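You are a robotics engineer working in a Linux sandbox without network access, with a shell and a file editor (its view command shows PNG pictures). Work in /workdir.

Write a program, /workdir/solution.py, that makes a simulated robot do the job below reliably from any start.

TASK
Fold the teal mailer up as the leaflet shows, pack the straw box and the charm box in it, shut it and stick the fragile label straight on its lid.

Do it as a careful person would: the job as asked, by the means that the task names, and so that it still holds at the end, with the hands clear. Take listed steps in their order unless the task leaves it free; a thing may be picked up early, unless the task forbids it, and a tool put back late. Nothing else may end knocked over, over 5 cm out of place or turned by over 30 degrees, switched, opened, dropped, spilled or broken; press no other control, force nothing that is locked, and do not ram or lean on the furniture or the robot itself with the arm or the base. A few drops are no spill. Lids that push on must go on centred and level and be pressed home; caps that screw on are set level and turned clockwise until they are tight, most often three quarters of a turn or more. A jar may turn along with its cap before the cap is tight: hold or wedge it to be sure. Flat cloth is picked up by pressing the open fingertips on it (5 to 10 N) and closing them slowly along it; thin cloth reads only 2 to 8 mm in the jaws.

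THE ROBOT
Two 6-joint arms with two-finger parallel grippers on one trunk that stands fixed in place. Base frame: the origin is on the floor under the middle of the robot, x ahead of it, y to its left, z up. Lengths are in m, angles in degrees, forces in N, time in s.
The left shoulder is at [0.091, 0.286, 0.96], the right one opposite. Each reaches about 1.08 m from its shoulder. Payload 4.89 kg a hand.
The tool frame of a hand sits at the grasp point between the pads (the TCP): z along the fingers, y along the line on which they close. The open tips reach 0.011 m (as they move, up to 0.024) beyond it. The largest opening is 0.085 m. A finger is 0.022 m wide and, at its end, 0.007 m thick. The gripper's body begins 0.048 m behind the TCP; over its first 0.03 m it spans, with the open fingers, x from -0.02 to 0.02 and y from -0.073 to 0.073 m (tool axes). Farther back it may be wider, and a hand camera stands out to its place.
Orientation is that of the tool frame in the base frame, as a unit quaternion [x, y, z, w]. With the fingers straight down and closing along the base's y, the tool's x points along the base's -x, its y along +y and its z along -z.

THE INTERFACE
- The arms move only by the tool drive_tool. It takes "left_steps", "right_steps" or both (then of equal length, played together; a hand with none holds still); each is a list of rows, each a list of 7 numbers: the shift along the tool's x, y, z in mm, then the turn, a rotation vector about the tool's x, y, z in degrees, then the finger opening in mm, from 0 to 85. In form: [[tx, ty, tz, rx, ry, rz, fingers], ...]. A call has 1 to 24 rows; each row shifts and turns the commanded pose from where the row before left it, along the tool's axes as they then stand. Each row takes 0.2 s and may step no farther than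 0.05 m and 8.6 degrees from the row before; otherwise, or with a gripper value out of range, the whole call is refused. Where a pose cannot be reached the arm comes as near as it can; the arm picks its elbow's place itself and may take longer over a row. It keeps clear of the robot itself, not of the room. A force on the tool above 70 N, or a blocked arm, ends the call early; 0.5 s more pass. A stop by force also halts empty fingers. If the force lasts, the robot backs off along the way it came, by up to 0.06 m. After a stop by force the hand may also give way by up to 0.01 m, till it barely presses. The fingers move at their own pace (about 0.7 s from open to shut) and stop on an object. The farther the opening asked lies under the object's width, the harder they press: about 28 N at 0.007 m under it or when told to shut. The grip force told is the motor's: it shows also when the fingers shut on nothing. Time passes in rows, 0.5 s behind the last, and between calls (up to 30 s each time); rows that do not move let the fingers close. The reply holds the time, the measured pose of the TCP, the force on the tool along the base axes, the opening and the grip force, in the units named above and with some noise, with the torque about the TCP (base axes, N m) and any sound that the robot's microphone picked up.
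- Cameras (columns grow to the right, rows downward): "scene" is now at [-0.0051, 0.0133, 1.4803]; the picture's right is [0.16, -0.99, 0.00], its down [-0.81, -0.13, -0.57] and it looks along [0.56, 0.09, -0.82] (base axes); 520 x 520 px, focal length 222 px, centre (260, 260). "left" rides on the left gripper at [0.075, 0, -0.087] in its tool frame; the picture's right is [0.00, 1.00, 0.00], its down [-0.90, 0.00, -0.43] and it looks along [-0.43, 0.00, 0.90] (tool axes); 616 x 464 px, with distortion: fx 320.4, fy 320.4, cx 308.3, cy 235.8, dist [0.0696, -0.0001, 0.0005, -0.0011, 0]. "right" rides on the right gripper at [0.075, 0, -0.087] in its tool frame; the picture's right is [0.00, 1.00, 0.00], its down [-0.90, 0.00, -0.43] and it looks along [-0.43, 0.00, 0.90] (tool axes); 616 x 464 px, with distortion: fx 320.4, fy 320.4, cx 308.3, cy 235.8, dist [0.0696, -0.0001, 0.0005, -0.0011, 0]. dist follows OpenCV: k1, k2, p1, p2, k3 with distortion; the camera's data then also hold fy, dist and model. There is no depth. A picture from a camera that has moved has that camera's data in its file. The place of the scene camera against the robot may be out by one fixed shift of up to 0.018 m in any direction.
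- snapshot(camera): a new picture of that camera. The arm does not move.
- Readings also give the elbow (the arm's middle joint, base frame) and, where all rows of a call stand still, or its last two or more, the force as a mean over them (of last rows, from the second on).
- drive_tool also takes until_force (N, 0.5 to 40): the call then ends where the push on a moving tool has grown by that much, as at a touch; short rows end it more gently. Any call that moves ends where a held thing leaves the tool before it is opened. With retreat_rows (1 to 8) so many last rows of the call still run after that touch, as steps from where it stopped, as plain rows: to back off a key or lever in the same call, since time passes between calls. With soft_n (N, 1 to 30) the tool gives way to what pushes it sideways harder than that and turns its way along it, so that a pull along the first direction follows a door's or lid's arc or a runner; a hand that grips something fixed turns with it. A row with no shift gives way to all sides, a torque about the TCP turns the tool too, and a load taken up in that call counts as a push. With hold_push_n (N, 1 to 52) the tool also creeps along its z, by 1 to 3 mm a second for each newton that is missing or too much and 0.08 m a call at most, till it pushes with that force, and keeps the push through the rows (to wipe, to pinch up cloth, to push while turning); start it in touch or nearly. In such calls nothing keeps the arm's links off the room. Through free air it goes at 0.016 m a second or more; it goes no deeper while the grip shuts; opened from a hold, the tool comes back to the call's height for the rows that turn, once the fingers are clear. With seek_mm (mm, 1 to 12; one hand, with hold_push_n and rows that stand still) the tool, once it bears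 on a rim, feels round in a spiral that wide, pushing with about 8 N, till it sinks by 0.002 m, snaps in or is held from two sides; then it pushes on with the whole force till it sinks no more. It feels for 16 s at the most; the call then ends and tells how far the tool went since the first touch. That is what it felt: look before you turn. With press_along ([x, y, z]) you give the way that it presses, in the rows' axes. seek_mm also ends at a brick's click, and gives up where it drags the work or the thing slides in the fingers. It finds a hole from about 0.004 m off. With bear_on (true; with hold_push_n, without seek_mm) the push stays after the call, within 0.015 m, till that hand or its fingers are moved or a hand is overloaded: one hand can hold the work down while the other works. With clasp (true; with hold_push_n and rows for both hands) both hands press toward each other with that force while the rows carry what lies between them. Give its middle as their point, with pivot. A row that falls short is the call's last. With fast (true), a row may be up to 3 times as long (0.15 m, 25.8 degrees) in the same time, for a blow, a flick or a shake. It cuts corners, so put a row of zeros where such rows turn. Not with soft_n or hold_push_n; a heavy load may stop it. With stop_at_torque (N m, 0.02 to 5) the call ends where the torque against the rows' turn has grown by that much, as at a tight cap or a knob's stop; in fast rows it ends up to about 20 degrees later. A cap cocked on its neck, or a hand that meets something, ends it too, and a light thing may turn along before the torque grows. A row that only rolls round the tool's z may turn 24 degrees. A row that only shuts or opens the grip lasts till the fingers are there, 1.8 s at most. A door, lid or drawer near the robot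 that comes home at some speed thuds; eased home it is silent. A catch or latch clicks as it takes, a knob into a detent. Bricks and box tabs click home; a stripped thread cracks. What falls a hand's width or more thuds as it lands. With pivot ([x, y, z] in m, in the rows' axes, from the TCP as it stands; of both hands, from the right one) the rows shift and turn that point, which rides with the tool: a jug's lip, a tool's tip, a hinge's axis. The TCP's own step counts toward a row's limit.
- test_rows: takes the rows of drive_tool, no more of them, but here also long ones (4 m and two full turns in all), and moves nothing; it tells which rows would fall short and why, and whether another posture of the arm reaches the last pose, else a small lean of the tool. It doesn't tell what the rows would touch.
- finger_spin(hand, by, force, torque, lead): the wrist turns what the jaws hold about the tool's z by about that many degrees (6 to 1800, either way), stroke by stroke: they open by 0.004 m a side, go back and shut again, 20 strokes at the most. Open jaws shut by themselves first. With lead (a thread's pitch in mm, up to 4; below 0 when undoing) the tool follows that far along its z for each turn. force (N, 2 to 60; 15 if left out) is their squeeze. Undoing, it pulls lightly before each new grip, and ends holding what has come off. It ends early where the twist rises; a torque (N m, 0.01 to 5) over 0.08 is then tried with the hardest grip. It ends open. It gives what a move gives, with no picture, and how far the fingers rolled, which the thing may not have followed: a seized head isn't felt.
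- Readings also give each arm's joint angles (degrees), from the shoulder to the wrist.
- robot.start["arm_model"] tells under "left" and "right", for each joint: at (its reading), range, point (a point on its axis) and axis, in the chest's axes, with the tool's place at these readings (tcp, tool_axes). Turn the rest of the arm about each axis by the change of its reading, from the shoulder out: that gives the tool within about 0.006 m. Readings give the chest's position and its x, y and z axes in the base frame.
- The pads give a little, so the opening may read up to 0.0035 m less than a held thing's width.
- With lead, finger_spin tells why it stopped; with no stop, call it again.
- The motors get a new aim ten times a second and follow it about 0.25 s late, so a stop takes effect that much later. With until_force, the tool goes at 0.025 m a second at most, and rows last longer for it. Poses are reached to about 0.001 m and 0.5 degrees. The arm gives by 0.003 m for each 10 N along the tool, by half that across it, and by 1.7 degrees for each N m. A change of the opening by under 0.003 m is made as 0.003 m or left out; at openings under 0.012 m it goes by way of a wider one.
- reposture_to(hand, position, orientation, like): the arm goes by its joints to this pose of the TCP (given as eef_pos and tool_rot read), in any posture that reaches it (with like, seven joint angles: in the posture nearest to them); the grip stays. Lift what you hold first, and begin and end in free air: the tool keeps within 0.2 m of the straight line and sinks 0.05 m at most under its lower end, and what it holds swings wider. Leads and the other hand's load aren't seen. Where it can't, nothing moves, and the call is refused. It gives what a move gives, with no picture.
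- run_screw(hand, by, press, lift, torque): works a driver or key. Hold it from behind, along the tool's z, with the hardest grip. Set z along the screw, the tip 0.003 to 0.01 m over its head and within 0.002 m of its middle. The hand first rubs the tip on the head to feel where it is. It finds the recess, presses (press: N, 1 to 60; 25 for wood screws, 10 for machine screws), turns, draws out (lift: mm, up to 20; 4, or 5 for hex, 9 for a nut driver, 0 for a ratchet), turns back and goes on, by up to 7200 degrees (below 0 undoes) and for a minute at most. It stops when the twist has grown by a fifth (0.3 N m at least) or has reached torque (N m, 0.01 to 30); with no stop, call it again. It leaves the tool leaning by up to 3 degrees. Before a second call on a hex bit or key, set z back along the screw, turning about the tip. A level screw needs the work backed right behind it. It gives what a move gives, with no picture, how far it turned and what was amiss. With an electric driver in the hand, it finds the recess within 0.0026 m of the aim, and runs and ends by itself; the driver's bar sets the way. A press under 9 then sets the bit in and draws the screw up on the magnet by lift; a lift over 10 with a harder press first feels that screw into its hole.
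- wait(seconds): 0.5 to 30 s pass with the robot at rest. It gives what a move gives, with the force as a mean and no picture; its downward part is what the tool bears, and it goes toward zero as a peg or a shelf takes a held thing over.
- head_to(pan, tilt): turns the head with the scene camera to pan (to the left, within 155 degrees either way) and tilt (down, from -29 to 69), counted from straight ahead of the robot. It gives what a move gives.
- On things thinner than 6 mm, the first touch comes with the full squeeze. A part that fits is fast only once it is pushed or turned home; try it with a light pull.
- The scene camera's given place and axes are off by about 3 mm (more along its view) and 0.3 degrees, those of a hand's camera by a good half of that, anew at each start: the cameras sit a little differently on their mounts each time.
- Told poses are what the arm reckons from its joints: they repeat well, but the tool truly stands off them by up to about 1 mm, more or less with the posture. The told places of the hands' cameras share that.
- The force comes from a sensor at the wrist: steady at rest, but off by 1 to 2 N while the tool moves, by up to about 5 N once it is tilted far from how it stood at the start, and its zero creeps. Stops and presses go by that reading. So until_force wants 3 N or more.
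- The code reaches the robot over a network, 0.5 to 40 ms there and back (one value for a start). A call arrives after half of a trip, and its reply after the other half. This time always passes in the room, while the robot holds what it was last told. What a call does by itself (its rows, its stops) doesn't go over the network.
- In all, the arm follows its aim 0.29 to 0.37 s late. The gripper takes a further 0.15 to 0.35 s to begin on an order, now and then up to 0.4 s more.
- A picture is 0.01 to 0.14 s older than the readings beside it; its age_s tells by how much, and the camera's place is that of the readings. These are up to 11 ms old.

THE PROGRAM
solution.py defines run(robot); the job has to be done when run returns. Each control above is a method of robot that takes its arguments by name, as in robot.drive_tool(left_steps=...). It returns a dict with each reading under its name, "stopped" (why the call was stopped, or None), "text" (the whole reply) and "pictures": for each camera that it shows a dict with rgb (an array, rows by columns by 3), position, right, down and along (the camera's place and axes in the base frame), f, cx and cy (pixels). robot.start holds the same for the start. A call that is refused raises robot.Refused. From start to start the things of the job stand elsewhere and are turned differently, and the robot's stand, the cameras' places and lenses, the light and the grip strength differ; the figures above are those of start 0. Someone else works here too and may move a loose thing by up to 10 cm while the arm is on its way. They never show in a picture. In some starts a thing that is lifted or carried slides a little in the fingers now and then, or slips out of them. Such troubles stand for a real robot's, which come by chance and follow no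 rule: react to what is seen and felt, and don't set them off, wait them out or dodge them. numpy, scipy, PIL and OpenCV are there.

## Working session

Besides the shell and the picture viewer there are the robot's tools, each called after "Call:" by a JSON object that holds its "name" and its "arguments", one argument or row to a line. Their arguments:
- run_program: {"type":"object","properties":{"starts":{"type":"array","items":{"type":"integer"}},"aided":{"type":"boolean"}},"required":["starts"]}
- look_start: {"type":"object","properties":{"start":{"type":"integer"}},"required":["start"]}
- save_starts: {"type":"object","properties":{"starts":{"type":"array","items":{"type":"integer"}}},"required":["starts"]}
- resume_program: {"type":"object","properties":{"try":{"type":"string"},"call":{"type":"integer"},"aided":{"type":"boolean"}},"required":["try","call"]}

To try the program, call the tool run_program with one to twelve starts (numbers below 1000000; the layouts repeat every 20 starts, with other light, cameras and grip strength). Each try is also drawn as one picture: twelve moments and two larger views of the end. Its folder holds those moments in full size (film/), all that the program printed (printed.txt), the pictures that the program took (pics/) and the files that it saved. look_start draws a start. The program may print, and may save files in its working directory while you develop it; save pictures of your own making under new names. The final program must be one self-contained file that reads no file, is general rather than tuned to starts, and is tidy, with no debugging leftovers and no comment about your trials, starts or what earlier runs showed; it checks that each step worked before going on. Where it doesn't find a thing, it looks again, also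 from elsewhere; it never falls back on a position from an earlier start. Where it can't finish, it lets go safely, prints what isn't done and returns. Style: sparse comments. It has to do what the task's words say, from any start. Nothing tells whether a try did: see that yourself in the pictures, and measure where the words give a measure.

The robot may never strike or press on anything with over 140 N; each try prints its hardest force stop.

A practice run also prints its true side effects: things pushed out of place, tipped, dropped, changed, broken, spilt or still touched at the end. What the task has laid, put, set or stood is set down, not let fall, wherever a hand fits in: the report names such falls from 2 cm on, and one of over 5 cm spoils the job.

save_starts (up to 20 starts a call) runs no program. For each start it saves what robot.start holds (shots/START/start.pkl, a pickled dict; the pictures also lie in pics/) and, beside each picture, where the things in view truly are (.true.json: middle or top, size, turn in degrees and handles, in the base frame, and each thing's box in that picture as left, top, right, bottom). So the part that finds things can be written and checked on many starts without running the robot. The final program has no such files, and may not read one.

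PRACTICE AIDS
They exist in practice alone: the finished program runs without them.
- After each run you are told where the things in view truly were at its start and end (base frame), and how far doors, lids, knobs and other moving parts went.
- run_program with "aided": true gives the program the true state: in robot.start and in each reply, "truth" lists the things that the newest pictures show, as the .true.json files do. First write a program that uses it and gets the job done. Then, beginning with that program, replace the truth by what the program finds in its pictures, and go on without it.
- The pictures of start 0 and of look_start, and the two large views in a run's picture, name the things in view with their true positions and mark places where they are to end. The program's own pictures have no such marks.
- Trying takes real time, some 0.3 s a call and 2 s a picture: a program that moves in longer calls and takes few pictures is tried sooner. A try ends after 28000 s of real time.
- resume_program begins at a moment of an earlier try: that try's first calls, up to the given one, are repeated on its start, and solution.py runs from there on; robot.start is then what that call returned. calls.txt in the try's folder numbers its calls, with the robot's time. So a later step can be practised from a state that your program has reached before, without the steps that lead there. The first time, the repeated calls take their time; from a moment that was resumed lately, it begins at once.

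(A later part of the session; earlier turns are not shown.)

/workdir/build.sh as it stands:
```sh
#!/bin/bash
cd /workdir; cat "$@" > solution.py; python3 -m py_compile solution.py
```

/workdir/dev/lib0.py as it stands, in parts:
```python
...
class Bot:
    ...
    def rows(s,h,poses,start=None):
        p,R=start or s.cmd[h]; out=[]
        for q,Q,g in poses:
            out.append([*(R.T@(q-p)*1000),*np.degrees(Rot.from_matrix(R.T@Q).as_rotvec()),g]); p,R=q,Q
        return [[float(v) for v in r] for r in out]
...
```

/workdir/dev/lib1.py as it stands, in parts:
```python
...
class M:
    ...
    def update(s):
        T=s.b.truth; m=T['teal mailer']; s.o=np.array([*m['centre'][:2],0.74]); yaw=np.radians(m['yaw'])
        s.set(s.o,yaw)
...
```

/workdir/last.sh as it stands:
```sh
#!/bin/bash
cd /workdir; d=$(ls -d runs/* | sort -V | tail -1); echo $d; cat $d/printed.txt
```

Call:
{"name": "run_program", "arguments": {
  "starts": [9],
  "aided": true
}}

```text
start 9: the program ran to its end; ended at 112 s after 85 calls; force stops 1, the hardest at 70 N; side effects: none; picture: runs/009_start9/film.png
truly, at the start (base frame, m): teal mailer middle [0.671, 0.025, 0.741], turned -83.0 degrees; straw box middle [0.688, 0.37, 0.749], turned -77.0 degrees; teal mailer inside top [0.675, 0.026, 0.743], turned -83.0 degrees; charm box middle [0.789, 0.32, 0.75], turned -86.0 degrees; fragile label middle [0.742, -0.39, 0.815], turned -83.0 degrees; teal mailer right inner wall middle [0.696, -0.186, 0.741], turned to 0.0 degrees (shut 90.0, open 0.0); label feeder middle [0.78, -0.386, 0.777], turned -83.0 degrees; teal mailer right wall top middle [0.692, -0.151, 0.741], turned to 0.0 degrees (shut 90.0, open 0.0); teal mailer right front ear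 middle [0.59, -0.12, 0.741], turned to -0.0 degrees (shut 90.0, open 0.0); teal mailer left inner wall middle [0.646, 0.236, 0.741], turned to 0.0 degrees (shut 90.0, open 0.0); teal mailer right outer wall middle [0.687, -0.115, 0.741], turned to 0.0 degrees (shut 90.0, open 0.0); teal mailer left wall top middle [0.65, 0.201, 0.741], turned to 0.0 degrees (shut 90.0, open 0.0); teal mailer left front ear middle [0.558, 0.148, 0.741], turned to -0.0 degrees (shut 90.0, open 0.0); teal mailer left outer wall middle [0.655, 0.165, 0.741], turned to 0.0 degrees (shut 90.0, open 0.0); teal mailer right back ear middle [0.784, -0.098, 0.741], turned to 0.0 degrees (shut 90.0, open 0.0); teal mailer left back ear middle [0.752, 0.17, 0.741], turned to 0.0 degrees (shut 90.0, open 0.0)
truly, at the end (base frame, m): teal mailer middle [0.671, 0.025, 0.741], turned -83.0 degrees; straw box middle [0.688, 0.37, 0.749], turned -77.0 degrees; teal mailer inside top [0.675, 0.026, 0.743], turned -83.0 degrees; charm box middle [0.789, 0.32, 0.75], turned -86.0 degrees; fragile label middle [0.742, -0.39, 0.815], turned -83.0 degrees; teal mailer right front ear middle [0.59, -0.12, 0.741], turned to -0.0 degrees (shut 90.0, open 0.0); teal mailer left inner wall middle [0.646, 0.236, 0.741], turned to 0.0 degrees (shut 90.0, open 0.0); teal mailer left wall top middle [0.65, 0.201, 0.741], turned to 0.0 degrees (shut 90.0, open 0.0); teal mailer left front ear middle [0.558, 0.148, 0.741], turned to -0.0 degrees (shut 90.0, open 0.0); teal mailer right inner wall middle [0.696, -0.186, 0.741], turned to 0.0 degrees (shut 90.0, open 0.0); teal mailer left outer wall middle [0.655, 0.165, 0.741], turned to 0.0 degrees (shut 90.0, open 0.0); teal mailer right wall top middle [0.692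, -0.151, 0.741], turned to 0.0 degrees (shut 90.0, open 0.0); teal mailer right outer wall middle [0.687, -0.115, 0.741], turned to 0.0 degrees (shut 90.0, open 0.0); teal mailer left back ear middle [0.752, 0.17, 0.741], turned to 0.0 degrees (shut 90.0, open 0.0); teal mailer front wall middle [0.573, 0.014, 0.741], turned to 0.0 degrees (shut 90.0, open 0.0); label feeder middle [0.78, -0.386, 0.777], turned -83.0 degrees
truly, parts that move: teal mailer right inner wall turns from 90 (shut) to 0 (open) degrees: 0 at the start, 0 to 0 on the way, 0 at the end; teal mailer right wall top turns from 90 (shut) to 0 (open) degrees: 0 at the start, 0 to 0 on the way, 0 at the end; teal mailer right front ear turns from 90 (shut) to 0 (open) degrees: -0 at the start, -0 to -0 on the way, -0 at the end; teal mailer left inner wall turns from 90 (shut) to 0 (open) degrees: 0 at the start, 0 to 0 on the way, 0 at the end; teal mailer right outer wall turns from 90 (shut) to 0 (open) degrees: 0 at the start, 0 to 0 on the way, 0 at the end; teal mailer left wall top turns from 90 (shut) to 0 (open) degrees: 0 at the start, 0 to 0 on the way, 0 at the end; teal mailer left front ear turns from 90 (shut) to 0 (open) degrees: -0 at the start, -0 to -0 on the way, -0 at the end; teal mailer left outer wall turns from 90 (shut) to 0 (open) degrees: 0 at the start, 0 to 0 on the way, 0 at the end
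[1, 0, 0] 8 [-0.2  0.2  1.1] [-0.3 -0.2  1. ] net 1.1
0 [1, 0, 0] 15 [-0.  -0.6  2.4] [-0.1 -0.8  0.7] net 2.4
0 [1, 0, 0] 30 [0.3 0.1 5.1] [-0.3 -0.9  0.6] net 5.1
0 [1, 0, 0] 45 [ 0.  -0.1  7.6] [-0.6 -1.   0.8] net 7.6
0 [1, 0, 0] -8 [-0.4  0.7  1. ] [-0.5  0.3  0.6] net 1.0
0 [1, 0, 0] -15 [-0.3 -0.8  2.4] [-0.4  0.2  0.8] net 2.4
0 [1, 0, 0] -30 [0.4 0.4 5.2] [-0.3  1.   0.5] net 5.2
0 [0, 1, 0] 8 [-0.  -0.6  0.1] [-0.3  0.   0.7] net 0.1
0 [0, 1, 0] 15 [-0.2  0.2  0.6] [-0.6 -0.6  0.3] net 0.6
0 [0, 1, 0] 30 [-0.   0.5  1.7] [-1.3 -0.3  0.5] net 1.7
0 [0, 1, 0] 45 [-0.4 -0.3  3. ] [-1.5 -0.9  0.2] net 3.0
STOP stopped in row 1 (right hand): the force on the tool passed its limit at 70 N (the readings are from after the
0 [0, 1, 0] 60 [-0.1 -0.3 10.1] [-2.1 -1.4 -0.5] net 10.1
   >> stops so far: 1, the hardest at 70 N
   >> stops so far: 1, the hardest at 70 N
   >> stops so far: 1, the hardest at 70 N
0 [0, 1, 0] -15 [0.8 0.3 0.7] [-0.2  0.5  1.5] net 0.7
   >> stops so far: 1, the hardest at 70 N
   >> stops so far: 1, the hardest at 70 N
   >> stops so far: 1, the hardest at 70 N
30 [0, 1, 0] 0 [-0.3 -0.2 -0. ] [-0.7 -0.5  1.3] net -0.0
   >> stops so far: 1, the hardest at 70 N
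   >> stops so far: 1, the hardest at 70 N
   >> stops so far: 1, the hardest at 70 N
30 [0, 1, 0] 8 [ 0.5 -0.1  2.3] [-0.4 -0.1  0.8] net 0.2
   >> stops so far: 1, the hardest at 70 N
   >> stops so far: 1, the hardest at 70 N
   >> stops so far: 1, the hardest at 70 N
30 [0, 1, 0] 15 [-0.9  0.1  5.2] [-0.7 -0.1  0.8] net 1.3
   >> stops so far: 1, the hardest at 70 N
   >> stops so far: 1, the hardest at 70 N
   >> stops so far: 1, the hardest at 70 N
30 [0, 1, 0] 30 [0.7 0.1 9.9] [-0.9 -0.6  0.6] net 2.4
   >> stops so far: 1, the hardest at 70 N
   >> stops so far: 1, the hardest at 70 N
   >> stops so far: 1, the hardest at 70 N
30 [0, 1, 0] 45 [ 0.2  0.2 14.2] [-1.7 -0.6  0.9] net 3.6
   >> stops so far: 1, the hardest at 70 N
   >> stops so far: 1, the hardest at 70 N
   >> stops so far: 1, the hardest at 70 N
85 [0, 1, 0] 0 [-0.8  0.2 -0.3] [-0.3  0.2  1. ] net -0.3
   >> stops so far: 1, the hardest at 70 N
   >> stops so far: 1, the hardest at 70 N
   >> right hand out of reach, approached as far as the arm can: row 10 (row 10: joint 3 at its end (1 is at the shoulder); short by 0.018 m and 0.0 degrees)
   >> stops so far: 1, the hardest at 70 N
[ 0.9333 -0.299   0.9872] None
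   >> stops so far: 1, the hardest at 70 N
[   1.4998547  -166.15470077  185.88365514]
```

```bash
cd /workdir; ./last.sh | head -12
```

```text
runs/009_start9
0 [1, 0, 0] 0 [-0.  -0.2 -0.4] [-0.5  0.3  0.5] net -0.4
0 [1, 0, 0] 8 [-0.2  0.2  1.1] [-0.3 -0.2  1. ] net 1.1
0 [1, 0, 0] 15 [-0.  -0.6  2.4] [-0.1 -0.8  0.7] net 2.4
0 [1, 0, 0] 30 [0.3 0.1 5.1] [-0.3 -0.9  0.6] net 5.1
0 [1, 0, 0] 45 [ 0.  -0.1  7.6] [-0.6 -1.   0.8] net 7.6
0 [1, 0, 0] -8 [-0.4  0.7  1. ] [-0.5  0.3  0.6] net 1.0
0 [1, 0, 0] -15 [-0.3 -0.8  2.4] [-0.4  0.2  0.8] net 2.4
0 [1, 0, 0] -30 [0.4 0.4 5.2] [-0.3  1.   0.5] net 5.2
0 [0, 1, 0] 8 [-0.  -0.6  0.1] [-0.3  0.   0.7] net 0.1
0 [0, 1, 0] 15 [-0.2  0.2  0.6] [-0.6 -0.6  0.3] net 0.6
0 [0, 1, 0] 30 [-0.   0.5  1.7] [-1.3 -0.3  0.5] net 1.7
```

```bash
cd /workdir
mkdir -p src; cat > src/a_core.py <<'E'
"""Folds the teal mailer, packs both boxes, shuts it and labels it. Lengths are in mm, angles in degrees."""
import cv2
import numpy as np
from scipy import ndimage
from scipy.optimize import least_squares
from scipy.spatial.transform import Rotation

HANDS = ("left", "right")
SIGN = {"left": -1, "right": 1}
OTHER = {"left": "right", "right": "left"}
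X, Y, Z = np.eye(3)


class Failed(Exception):
    pass


def vec(*values):
    return np.array(values, float)


def unit(v):
    return np.asarray(v, float) / np.linalg.norm(v)


def sin(angle):
    return np.sin(np.radians(angle))


def cos(angle):
    return np.cos(np.radians(angle))


def wrap(angle, period=360):
    return (angle + period / 2) % period - period / 2


def turn(axis, angle):
    return Rotation.from_rotvec(unit(axis) * angle, degrees=True).as_matrix()


def tool(right=0, front=0, roll=0):
    """Tool axes in a work frame: fingers down, camera in front, then rolled, and leaning right and to the front."""
    upright = np.column_stack([-Y, -X, -Z])
    lean = Rotation.from_rotvec([front, right, 0], degrees=True).as_matrix()
    return lean @ turn(Z, roll) @ upright


def tip_length(opening):
    """How far the fingertips reach beyond the TCP."""
    return np.sqrt(57.5 ** 2 - (opening / 2 - 5.7) ** 2) - 33


class Frame:
    """Upright work frame on the table: x to the right, y away from the robot when yaw is -90."""

    def __init__(self, origin, yaw):
        self.origin = np.array(origin, float)
        self.yaw = float(yaw)
        self.axes = turn(Z, yaw)

    def world(self, point):
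        return self.origin + np.asarray(point, float) @ self.axes.T

    def local(self, point):
        return (np.asarray(point, float) - self.origin) @ self.axes

    def pose(self, point, axes, opening=0, contact=(0, 0, 0)):
        """Hand pose that puts `contact` (tool axes, from between the fingertips) on `point`."""
        rot = self.axes @ axes
        return self.world(point) - rot @ (vec(*contact) + tip_length(opening) * Z), rot, opening


class Rig:
    """Keeps the commanded poses and turns waypoints into rows."""

    def __init__(self, robot):
        self.robot = robot
        self.reply = robot.start
        self.short = False
        self.aim = {h: (*self.pose(h), min(85.0, self.opening(h))) for h in HANDS}

    def pose(self, hand):
        return 1000 * vec(*self.reply[hand + "_eef_pos"]), Rotation.from_quat(self.reply[hand + "_tool_rot"]).as_matrix()

    def opening(self, hand):
        return 1000 * self.reply[hand + "_gripper_width"]

    def force(self, hand):
        return vec(*self.reply[hand + "_ft_force"])

    def tip(self, hand):
        place, rot = self.pose(hand)
        return place + rot[:, 2] * tip_length(self.opening(hand))

    def wait(self, seconds=0.5):
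        self.reply = self.robot.wait(seconds=seconds)

    def picture(self, camera):
        self.reply = self.robot.snapshot(camera=camera)
        return self.reply["pictures"][camera]

    def _steps(self, paths, step, twist):
        steps = {h: [self.aim[h]] for h in paths}
        for legs in zip(*paths.values()):
            spans, count = {}, 1
            for hand, (place, rot, opening) in zip(paths, legs):
                start, start_rot, _ = steps[hand][-1]
                swing = Rotation.from_matrix(start_rot.T @ rot).as_rotvec()
                spans[hand] = start, start_rot, place - start, swing, opening
                count = max(count, np.linalg.norm(place - start) / step, np.degrees(np.linalg.norm(swing)) / twist)
            count = int(np.ceil(count - 1e-6))
            for hand, (start, start_rot, shift, swing, opening) in spans.items():
                for part in np.arange(1, count + 1) / count:
                    rot = start_rot @ Rotation.from_rotvec(swing * part).as_matrix()
                    steps[hand].append((start + shift * part, rot, opening))
        return steps

    @staticmethod
    def _rows(steps):
        return [[*map(float, ra.T @ (pb - pa)), *map(float, Rotation.from_matrix(ra.T @ rb).as_rotvec(degrees=True)),
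                 float(opening)] for (pa, ra, _), (pb, rb, opening) in zip(steps, steps[1:])]

    def move(self, paths, step=40, twist=8, **options):
        """Drives each hand through its pose or list of poses; tells whether the way was gone to its end."""
        paths = {h: p if isinstance(p, list) else [p] for h, p in paths.items()}
        steps = self._steps(paths, step, twist)
        count = len(next(iter(steps.values()))) - 1
        for first in range(0, count, 24):
            part = {h: s[first:first + 25] for h, s in steps.items()}
            self.reply = self.robot.drive_tool(**{h + "_steps": self._rows(s) for h, s in part.items()}, **options)
            self.aim.update({h: s[-1] for h, s in part.items()})
            stopped = self.reply["stopped"]
            short = [h for h in paths if h + " hand out of reach" in self.reply["text"]]
            for hand in HANDS if stopped else paths if "hold_push_n" in options else short:
                self.aim[hand] = (*self.pose(hand), self.aim[hand][2])
            self.short = bool(short)
            if stopped or short:
                return False
        return True

    def shifted(self, hand, shift, opening=None):
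        place, rot, now = self.aim[hand]
        return place + shift, rot, now if opening is None else opening

    def grip(self, hand, opening):
        self.move({hand: self.shifted(hand, 0 * Z, opening)})
E
cat > dev/dbg.py <<'E'


import json
np.set_printoptions(suppress=True,linewidth=200,precision=1)
class Dbg:
    def __init__(s,robot):
        s.r=robot; s.start=robot.start; s.truth={}; s.seen=[]; s.n=0; s.Refused=robot.Refused; s.note(robot.start)
    def note(s,rep):
        tr=rep.get('truth')
        if tr:
            s.seen=tr
            for t in tr: s.truth[t['name']]=t
        for l in rep.get('text','').split('\n'):
            if l and not l.startswith(('clock','left_','right_','chest','head','left joints','right joints','stops so far')) and 'changed by as much' not in l: print('   >>',s.n,l[:200])
        if rep.get('stopped') and 'changed by as much' not in rep['stopped']: print('   STOP',s.n,rep['stopped'][:150])
        return rep
    def __getattr__(s,k):
        f=getattr(s.r,k)
        def g(**kw):
            s.n+=1; rep=f(**kw)
            return s.note(rep) if k!='test_rows' else rep
        return g
    def frame(s):
        m=s.truth['teal mailer']; c=1000*np.array(m['centre']); yaw=m['yaw']
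        flat={'front wall':(0,-66.5),'back wall':(0,66.5),'left outer wall':(-108.4,0),'right outer wall':(108.4,0)}
        A=[(0,0)];B=[c[:2]]
        for t in s.seen:
            k=t['name'][12:]
            if k in flat: A.append(flat[k]);B.append(1000*np.array(t['pivot'][:2]))
        A=np.array(A,float);B=np.array(B)
        sol=least_squares(lambda q:np.r_[(A@turn(Z,q[2])[:2,:2].T+q[:2]-B).ravel(),q[2]-yaw],[c[0],c[1],yaw]).x
        return Frame([sol[0],sol[1],740],sol[2])
    def ang(s):
        m=s.truth['teal mailer']
        return '%s %g t%g '%([round(v*1000) for v in m['centre']],m['yaw'],m['tilt'])+' '.join('%s=%.0f'%(''.join(w[0] for w in t['name'].split()[2:]),t['now']) for t in sorted(s.seen,key=lambda t:t['name']) if 'now' in t and abs(t['now'])>0.7)
def say(rig,f,tag,snap=None):
    for c in (snap or '').split(): rig.picture(c)
    print('#%d'%rig.robot.n,tag,'|',' '.join('%s%s F%s w%.0f'%(h[0],np.round(f.local(rig.tip(h))).astype(int),rig.force(h)@f.axes,rig.opening(h)) for h in HANDS),'|',rig.robot.ang() if rig.robot.truth else '')
E
cat > dev/t1.py <<'E'
def press(rig,hand,f,xy,axes,opening,force,top=3):
    low=11*abs(axes[2,0])+(opening/2+4)*abs(axes[2,1])
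    rig.move({hand:f.pose((*xy,top+low+8),axes,opening)},step=25)
    rig.move({hand:f.pose((*xy,top+low),axes,opening)})
    a=f.axes@axes[:,2]
    d=force*(0.2*-Z+0.2*a*(a@-Z))
    rig.move({hand:rig.shifted(hand,d)},step=4)
def wedge(hinge_y,radius,angle,lean,x,over=14):
    """leading tip edge of a finger leaning to the front, under a panel that points to the front"""
    gap=1.5+over*np.tan(np.radians(max(0,90-lean-angle)))
    r=radius-over
    return (x,hinge_y-r*cos(angle)-gap*sin(angle),1.5+r*sin(angle)-gap*cos(angle))
def run(robot):
    robot=Dbg(robot); rig=Rig(robot); f=robot.frame(); edge=425
    goal=Frame([edge+43,20,740],-90)
    V=tool()
    rig.move({'left':f.pose((0,40,90),V,85)}); press(rig,'left',f,(0,40),V,85,8); say(rig,f,'press')
    z=f.local(rig.aim['left'][0])[2]-tip_length(85)
    rig.move({'left':goal.pose((0,40,z),V,85)},step=12,twist=3); say(rig,goal,'slid','scene')
    rig.move({'left':goal.pose((0,40,40),V,85)})
    f=robot.frame(); print(f.origin,f.yaw)
    A=tool(front=40)
    rig.move({'left':f.pose((-20,100,40),V,85),'right':f.pose((60,-150,60),A)})
    press(rig,'left',f,(-20,92),V,85,25); say(rig,f,'hold')
    C=(-11,0,0)
    rig.move({'right':[f.pose((60,-142,-20),A,0,C),f.pose(wedge(66.5,198.5,-2,40,60),A,0,C)]},step=15); say(rig,f,'under')
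    for a0,a1 in ((0,15),(15,35),(35,55),(55,20),(20,0)):
        rig.move({'right':[f.pose(wedge(66.5,198.5,a,40,60),A,0,C) for a in np.linspace(a0,a1,8)]}); say(rig,f,'lift %d'%a1,'scene' if a1==55 else None)
    rig.move({'right':[f.pose((60,-150,-15),A,0,C),f.pose((100,-190,120),A,0,C)]})
    rig.move({'left':f.pose((-20,92,60),V,85)},step=10); say(rig,f,'free','scene right')
E
./build.sh src/a_core.py dev/dbg.py dev/t1.py
```

```text
(no output)
```

Call:
{"name": "run_program", "arguments": {
  "starts": [10],
  "aided": true
}}

```text
start 10: the program crashed; ended at 10 s after 6 calls; force stops 0; side effects: order box is still touched; picture: runs/010_start10/film.png
truly, at the start (base frame, m): teal mailer middle [0.615, 0.034, 0.741], turned -86.0 degrees; straw box middle [0.575, 0.396, 0.749], turned -69.0 degrees; teal mailer inside top [0.619, 0.034, 0.743], turned -86.0 degrees; charm box middle [0.681, 0.387, 0.75], turned -96.0 degrees; fragile label middle [0.612, -0.296, 0.815], turned -103.0 degrees; teal mailer right front ear middle [0.528, -0.108, 0.741], turned to -0.0 degrees (shut 90.0, open 0.0); teal mailer right wall top middle [0.629, -0.142, 0.741], turned to 0.0 degrees (shut 90.0, open 0.0); teal mailer right outer wall middle [0.626, -0.107, 0.741], turned to 0.0 degrees (shut 90.0, open 0.0); teal mailer right inner wall middle [0.631, -0.178, 0.741], turned to 0.0 degrees (shut 90.0, open 0.0); label feeder middle [0.649, -0.305, 0.777], turned -103.0 degrees; teal mailer front wall middle [0.517, 0.026, 0.741], turned to 0.0 degrees (shut 90.0, open 0.0); teal mailer right back ear middle [0.723, -0.093, 0.741], turned to 0.0 degrees (shut 90.0, open 0.0); teal mailer left front ear middle [0.507, 0.161, 0.741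], turned to -0.0 degrees (shut 90.0, open 0.0); teal mailer left inner wall middle [0.599, 0.246, 0.741], turned to 0.0 degrees (shut 90.0, open 0.0); teal mailer left wall top middle [0.602, 0.21, 0.741], turned to 0.0 degrees (shut 90.0, open 0.0); teal mailer left outer wall middle [0.604, 0.175, 0.741], turned to 0.0 degrees (shut 90.0, open 0.0)
truly, at the end (base frame, m): teal mailer middle [0.558, 0.027, 0.742], turned -86.0 degrees; straw box middle [0.575, 0.396, 0.749], turned -69.0 degrees; teal mailer inside top [0.562, 0.027, 0.743], turned -86.0 degrees; charm box middle [0.681, 0.387, 0.75], turned -96.0 degrees; fragile label middle [0.612, -0.296, 0.815], turned -103.0 degrees; teal mailer front wall middle [0.459, 0.02, 0.742], turned to 0.1 degrees (shut 90.0, open 0.0); teal mailer right front ear middle [0.47, -0.115, 0.742], turned to 0.0 degrees (shut 90.0, open 0.0); teal mailer left front ear middle [0.45, 0.154, 0.742], turned to 0.0 degrees (shut 90.0, open 0.0); teal mailer right outer wall middle [0.568, -0.114, 0.742], turned to 0.0 degrees (shut 90.0, open 0.0); teal mailer back wall middle [0.656, 0.034, 0.742], turned to -0.0 degrees (shut 90.0, open 0.0); teal mailer left outer wall middle [0.547, 0.168, 0.742], turned to 0.0 degrees (shut 90.0, open 0.0); teal mailer right wall top middle [0.571, -0.149, 0.742], turned to -0.0 degrees (shut 90.0, open 0.0); teal mailer left wall top middle [0.544, 0.203, 0.742], turned to 0.0 degrees (shut 90.0, open 0.0); teal mailer right back ear middle [0.665, -0.1, 0.742], turned to 0.0 degrees (shut 90.0, open 0.0); teal mailer left back ear middle [0.645, 0.169, 0.742], turned to 0.1 degrees (shut 90.0, open 0.0); teal mailer right inner wall middle [0.573, -0.185, 0.742], turned to -0.0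 degrees (shut 90.0, open 0.0)
truly, parts that move: teal mailer right front ear turns from 90 (shut) to 0 (open) degrees: -0 at the start, -0 to -0 on the way, 0 at the end; teal mailer right wall top turns from 90 (shut) to 0 (open) degrees: 0 at the start, 0 to 0 on the way, -0 at the end; teal mailer right outer wall turns from 90 (shut) to 0 (open) degrees: 0 at the start, 0 to 0 on the way, 0 at the end; teal mailer right inner wall turns from 90 (shut) to 0 (open) degrees: 0 at the start, 0 to 0 on the way, -0 at the end; teal mailer front wall turns from 90 (shut) to 0 (open) degrees: 0 at the start, 0 to 0.1 on the way, 0.1 at the end; teal mailer right back ear turns from 90 (shut) to 0 (open) degrees: 0 at the start, 0 to 0 on the way, 0 at the end; teal mailer left front ear turns from 90 (shut) to 0 (open) degrees: -0 at the start, -0 to -0 on the way, 0 at the end; teal mailer left inner wall turns from 90 (shut) to 0 (open) degrees: 0 at the start, 0 to 0 on the way, 0 at the end
#4 press | l[-1 41  1] F[ 0.3 -0.1  3.8] w85 r[166 -84 257] F[-0.2 -0.2  0. ] w85 | [615, 34, 741] -86 t0 
   >> 6 taken
Traceback (most recent call last):
  File "solution.py", line 204, in run
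    rig.move({'left':goal.pose((0,40,z),V,85)},step=12,twist=3); say(rig,goal,'slid','scene')
                                                                 ~~~^^^^^^^^^^^^^^^^^^^^^^^^^
  File "solution.py", line 185, in say
    print('#%d'%rig.robot.n,tag,'|',' '.join('%s%s F%s w%.0f'%(h[0],np.round(f.local(rig.tip(h))).astype(int),rig.force(h)@f.axes,rig.opening(h)) for h in HANDS),'|',rig.robot.ang() if rig.robot.truth else '')
                                    ~~~~~~~~^^^^^^^^^^^^^^^^^^^^^^^^^^^^^^^^^^^^^^^^^^^^^^^^^^^^^^^^^^^^^^^^^^^^^^^^^^^^^^^^^^^^^^^^^^^^^^^^^^^^^^^^^^^^^^^^^^^^^
  File "solution.py", line 185, in <genexpr>
    print('#%d'%rig.robot.n,tag,'|',' '.join('%s%s F%s w%.0f'%(h[0],np.round(f.local(rig.tip(h))).astype(int),rig.force(h)@f.axes,rig.opening(h)) for h in HANDS),'|',rig.robot.ang() if rig.robot.truth else '')
                                                                                     ~~~~~~~^^^
  File "solution.py", line 93, in tip
    place, rot = self.pose(hand)
                 ~~~~~~~~~^^^^^^
  File "solution.py", line 84, in pose
    return 1000 * vec(*self.reply[hand + "_eef_pos"]), Rotation.from_quat(self.reply[hand + "_tool_rot"]).as_matrix()
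                       ~~~~~~~~~~^^^^^^^^^^^^^^^^^^^
KeyError: 'left_eef_pos'
```

```bash
cd /workdir && ls -la . src dev tools runs view && cat src/a_core.py && cat dev/dbg.py && cat dev/t1.py && cat build.sh last.sh
```

```text
.:
total 68
drwxr-xr-x 11 agent agent 4096 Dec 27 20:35 .
drwxr-xr-x 22 root  root  4096 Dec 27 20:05 ..
drwxr-xr-x  2 agent agent 4096 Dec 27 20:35 __pycache__
-rwxr-xr-x  1 agent agent   83 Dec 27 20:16 build.sh
drwxr-xr-x  2 agent agent 4096 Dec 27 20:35 dev
-rwxr-xr-x  1 agent agent   92 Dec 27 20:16 last.sh
drwxr-xr-x  2 agent agent 4096 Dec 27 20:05 pics
drwxr-xr-x 11 agent agent 4096 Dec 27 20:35 runs
drwxr-xr-x 22 agent agent 4096 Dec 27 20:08 shots
-rw-r--r--  1 agent agent 9354 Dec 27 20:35 solution.py
drwxr-xr-x  2 agent agent 4096 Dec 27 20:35 src
drwxr-xr-x  3 agent agent 4096 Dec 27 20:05 start0
drwxr-xr-x  2 agent agent 4096 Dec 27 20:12 tools
drwxr-xr-x  2 agent agent 4096 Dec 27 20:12 view

dev:
total 40
drwxr-xr-x  2 agent agent 4096 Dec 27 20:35 .
drwxr-xr-x 11 agent agent 4096 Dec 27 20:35 ..
-rw-r--r--  1 agent agent 2079 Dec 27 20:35 dbg.py
-rw-r--r--  1 agent agent  992 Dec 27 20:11 e1.py
-rw-r--r--  1 agent agent 1031 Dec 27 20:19 e2.py
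-rw-r--r--  1 agent agent 1119 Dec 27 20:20 e3.py
-rw-r--r--  1 agent agent  913 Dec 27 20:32 e4.py
-rw-r--r--  1 agent agent 3045 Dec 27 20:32 lib0.py
-rw-r--r--  1 agent agent 1691 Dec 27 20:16 lib1.py
-rw-r--r--  1 agent agent 1792 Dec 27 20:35 t1.py

runs:
total 44
drwxr-xr-x 11 agent agent 4096 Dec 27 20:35 .
drwxr-xr-x 11 agent agent 4096 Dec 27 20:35 ..
drwxr-xr-x  4 agent agent 4096 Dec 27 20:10 002_start0
drwxr-xr-x  4 agent agent 4096 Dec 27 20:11 003_start11
drwxr-xr-x  4 agent agent 4096 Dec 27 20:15 004_start10
drwxr-xr-x  4 agent agent 4096 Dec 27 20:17 005_start10
drwxr-xr-x  4 agent agent 4096 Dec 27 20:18 006_start10
drwxr-xr-x  4 agent agent 4096 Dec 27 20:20 007_start10
drwxr-xr-x  4 agent agent 4096 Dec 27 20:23 008_start10
drwxr-xr-x  4 agent agent 4096 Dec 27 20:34 009_start9
drwxr-xr-x  4 agent agent 4096 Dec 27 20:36 010_start10

src:
total 16
drwxr-xr-x  2 agent agent 4096 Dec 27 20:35 .
drwxr-xr-x 11 agent agent 4096 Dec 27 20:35 ..
-rw-r--r--  1 agent agent 5483 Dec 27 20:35 a_core.py

tools:
total 24
drwxr-xr-x  2 agent agent 4096 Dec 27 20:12 .
drwxr-xr-x 11 agent agent 4096 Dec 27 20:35 ..
-rw-r--r--  1 agent agent  770 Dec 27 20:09 geo.py
-rw-r--r--  1 agent agent  823 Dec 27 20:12 mont.py
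-rw-r--r--  1 agent agent 1230 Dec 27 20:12 ortho.py
-rw-r--r--  1 agent agent  399 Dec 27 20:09 sum.py

view:
total 7184
drwxr-xr-x  2 agent agent    4096 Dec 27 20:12 .
drwxr-xr-x 11 agent agent    4096 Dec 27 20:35 ..
-rw-r--r--  1 agent agent 2611577 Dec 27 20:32 a.png
-rw-r--r--  1 agent agent 2771760 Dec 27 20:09 all.png
-rw-r--r--  1 agent agent  984088 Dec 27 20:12 b.png
-rw-r--r--  1 agent agent  973887 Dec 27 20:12 c.png
"""Folds the teal mailer, packs both boxes, shuts it and labels it. Lengths are in mm, angles in degrees."""
import cv2
import numpy as np
from scipy import ndimage
from scipy.optimize import least_squares
from scipy.spatial.transform import Rotation

HANDS = ("left", "right")
SIGN = {"left": -1, "right": 1}
OTHER = {"left": "right", "right": "left"}
X, Y, Z = np.eye(3)


class Failed(Exception):
    pass


def vec(*values):
    return np.array(values, float)


def unit(v):
    return np.asarray(v, float) / np.linalg.norm(v)


def sin(angle):
    return np.sin(np.radians(angle))


def cos(angle):
    return np.cos(np.radians(angle))


def wrap(angle, period=360):
    return (angle + period / 2) % period - period / 2


def turn(axis, angle):
    return Rotation.from_rotvec(unit(axis) * angle, degrees=True).as_matrix()


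def tool(right=0, front=0, roll=0):
    """Tool axes in a work frame: fingers down, camera in front, then rolled, and leaning right and to the front."""
    upright = np.column_stack([-Y, -X, -Z])
    lean = Rotation.from_rotvec([front, right, 0], degrees=True).as_matrix()
    return lean @ turn(Z, roll) @ upright


def tip_length(opening):
    """How far the fingertips reach beyond the TCP."""
    return np.sqrt(57.5 ** 2 - (opening / 2 - 5.7) ** 2) - 33


class Frame:
    """Upright work frame on the table: x to the right, y away from the robot when yaw is -90."""

    def __init__(self, origin, yaw):
        self.origin = np.array(origin, float)
        self.yaw = float(yaw)
        self.axes = turn(Z, yaw)

    def world(self, point):
        return self.origin + np.asarray(point, float) @ self.axes.T

    def local(self, point):
        return (np.asarray(point, float) - self.origin) @ self.axes

    def pose(self, point, axes, opening=0, contact=(0, 0, 0)):
        """Hand pose that puts `contact` (tool axes, from between the fingertips) on `point`."""
        rot = self.axes @ axes
        return self.world(point) - rot @ (vec(*contact) + tip_length(opening) * Z), rot, opening


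class Rig:
    """Keeps the commanded poses and turns waypoints into rows."""

    def __init__(self, robot):
        self.robot = robot
        self.reply = robot.start
        self.short = False
        self.aim = {h: (*self.pose(h), min(85.0, self.opening(h))) for h in HANDS}

    def pose(self, hand):
        return 1000 * vec(*self.reply[hand + "_eef_pos"]), Rotation.from_quat(self.reply[hand + "_tool_rot"]).as_matrix()

    def opening(self, hand):
        return 1000 * self.reply[hand + "_gripper_width"]

    def force(self, hand):
        return vec(*self.reply[hand + "_ft_force"])

    def tip(self, hand):
        place, rot = self.pose(hand)
        return place + rot[:, 2] * tip_length(self.opening(hand))

    def wait(self, seconds=0.5):
        self.reply = self.robot.wait(seconds=seconds)

    def picture(self, camera):
        self.reply = self.robot.snapshot(camera=camera)
        return self.reply["pictures"][camera]

    def _steps(self, paths, step, twist):
        steps = {h: [self.aim[h]] for h in paths}
        for legs in zip(*paths.values()):
            spans, count = {}, 1
            for hand, (place, rot, opening) in zip(paths, legs):
                start, start_rot, _ = steps[hand][-1]
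                swing = Rotation.from_matrix(start_rot.T @ rot).as_rotvec()
                spans[hand] = start, start_rot, place - start, swing, opening
                count = max(count, np.linalg.norm(place - start) / step, np.degrees(np.linalg.norm(swing)) / twist)
            count = int(np.ceil(count - 1e-6))
            for hand, (start, start_rot, shift, swing, opening) in spans.items():
                for part in np.arange(1, count + 1) / count:
                    rot = start_rot @ Rotation.from_rotvec(swing * part).as_matrix()
                    steps[hand].append((start + shift * part, rot, opening))
        return steps

    @staticmethod
    def _rows(steps):
        return [[*map(float, ra.T @ (pb - pa)), *map(float, Rotation.from_matrix(ra.T @ rb).as_rotvec(degrees=True)),
                 float(opening)] for (pa, ra, _), (pb, rb, opening) in zip(steps, steps[1:])]

    def move(self, paths, step=40, twist=8, **options):
        """Drives each hand through its pose or list of poses; tells whether the way was gone to its end."""
        paths = {h: p if isinstance(p, list) else [p] for h, p in paths.items()}
        steps = self._steps(paths, step, twist)
        count = len(next(iter(steps.values()))) - 1
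        for first in range(0, count, 24):
            part = {h: s[first:first + 25] for h, s in steps.items()}
            self.reply = self.robot.drive_tool(**{h + "_steps": self._rows(s) for h, s in part.items()}, **options)
            self.aim.update({h: s[-1] for h, s in part.items()})
            stopped = self.reply["stopped"]
            short = [h for h in paths if h + " hand out of reach" in self.reply["text"]]
            for hand in HANDS if stopped else paths if "hold_push_n" in options else short:
                self.aim[hand] = (*self.pose(hand), self.aim[hand][2])
            self.short = bool(short)
            if stopped or short:
                return False
        return True

    def shifted(self, hand, shift, opening=None):
        place, rot, now = self.aim[hand]
        return place + shift, rot, now if opening is None else opening

    def grip(self, hand, opening):
        self.move({hand: self.shifted(hand, 0 * Z, opening)})


import json
np.set_printoptions(suppress=True,linewidth=200,precision=1)
class Dbg:
    def __init__(s,robot):
        s.r=robot; s.start=robot.start; s.truth={}; s.seen=[]; s.n=0; s.Refused=robot.Refused; s.note(robot.start)
    def note(s,rep):
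        tr=rep.get('truth')
        if tr:
            s.seen=tr
            for t in tr: s.truth[t['name']]=t
        for l in rep.get('text','').split('\n'):
            if l and not l.startswith(('clock','left_','right_','chest','head','left joints','right joints','stops so far')) and 'changed by as much' not in l: print('   >>',s.n,l[:200])
        if rep.get('stopped') and 'changed by as much' not in rep['stopped']: print('   STOP',s.n,rep['stopped'][:150])
        return rep
    def __getattr__(s,k):
        f=getattr(s.r,k)
        def g(**kw):
            s.n+=1; rep=f(**kw)
            return s.note(rep) if k!='test_rows' else rep
        return g
    def frame(s):
        m=s.truth['teal mailer']; c=1000*np.array(m['centre']); yaw=m['yaw']
        flat={'front wall':(0,-66.5),'back wall':(0,66.5),'left outer wall':(-108.4,0),'right outer wall':(108.4,0)}
        A=[(0,0)];B=[c[:2]]
        for t in s.seen:
            k=t['name'][12:]
            if k in flat: A.append(flat[k]);B.append(1000*np.array(t['pivot'][:2]))
        A=np.array(A,float);B=np.array(B)
        sol=least_squares(lambda q:np.r_[(A@turn(Z,q[2])[:2,:2].T+q[:2]-B).ravel(),q[2]-yaw],[c[0],c[1],yaw]).x
        return Frame([sol[0],sol[1],740],sol[2])
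    def ang(s):
        m=s.truth['teal mailer']
        return '%s %g t%g '%([round(v*1000) for v in m['centre']],m['yaw'],m['tilt'])+' '.join('%s=%.0f'%(''.join(w[0] for w in t['name'].split()[2:]),t['now']) for t in sorted(s.seen,key=lambda t:t['name']) if 'now' in t and abs(t['now'])>0.7)
def say(rig,f,tag,snap=None):
    for c in (snap or '').split(): rig.picture(c)
    print('#%d'%rig.robot.n,tag,'|',' '.join('%s%s F%s w%.0f'%(h[0],np.round(f.local(rig.tip(h))).astype(int),rig.force(h)@f.axes,rig.opening(h)) for h in HANDS),'|',rig.robot.ang() if rig.robot.truth else '')
def press(rig,hand,f,xy,axes,opening,force,top=3):
    low=11*abs(axes[2,0])+(opening/2+4)*abs(axes[2,1])
    rig.move({hand:f.pose((*xy,top+low+8),axes,opening)},step=25)
    rig.move({hand:f.pose((*xy,top+low),axes,opening)})
    a=f.axes@axes[:,2]
    d=force*(0.2*-Z+0.2*a*(a@-Z))
    rig.move({hand:rig.shifted(hand,d)},step=4)
def wedge(hinge_y,radius,angle,lean,x,over=14):
    """leading tip edge of a finger leaning to the front, under a panel that points to the front"""
    gap=1.5+over*np.tan(np.radians(max(0,90-lean-angle)))
    r=radius-over
    return (x,hinge_y-r*cos(angle)-gap*sin(angle),1.5+r*sin(angle)-gap*cos(angle))
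def run(robot):
    robot=Dbg(robot); rig=Rig(robot); f=robot.frame(); edge=425
    goal=Frame([edge+43,20,740],-90)
    V=tool()
    rig.move({'left':f.pose((0,40,90),V,85)}); press(rig,'left',f,(0,40),V,85,8); say(rig,f,'press')
    z=f.local(rig.aim['left'][0])[2]-tip_length(85)
    rig.move({'left':goal.pose((0,40,z),V,85)},step=12,twist=3); say(rig,goal,'slid','scene')
    rig.move({'left':goal.pose((0,40,40),V,85)})
    f=robot.frame(); print(f.origin,f.yaw)
    A=tool(front=40)
    rig.move({'left':f.pose((-20,100,40),V,85),'right':f.pose((60,-150,60),A)})
    press(rig,'left',f,(-20,92),V,85,25); say(rig,f,'hold')
    C=(-11,0,0)
    rig.move({'right':[f.pose((60,-142,-20),A,0,C),f.pose(wedge(66.5,198.5,-2,40,60),A,0,C)]},step=15); say(rig,f,'under')
    for a0,a1 in ((0,15),(15,35),(35,55),(55,20),(20,0)):
        rig.move({'right':[f.pose(wedge(66.5,198.5,a,40,60),A,0,C) for a in np.linspace(a0,a1,8)]}); say(rig,f,'lift %d'%a1,'scene' if a1==55 else None)
    rig.move({'right':[f.pose((60,-150,-15),A,0,C),f.pose((100,-190,120),A,0,C)]})
    rig.move({'left':f.pose((-20,92,60),V,85)},step=10); say(rig,f,'free','scene right')
#!/bin/bash
cd /workdir; cat "$@" > solution.py; python3 -m py_compile solution.py
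#!/bin/bash
cd /workdir; d=$(ls -d runs/* | sort -V | tail -1); echo $d; cat $d/printed.txt
```

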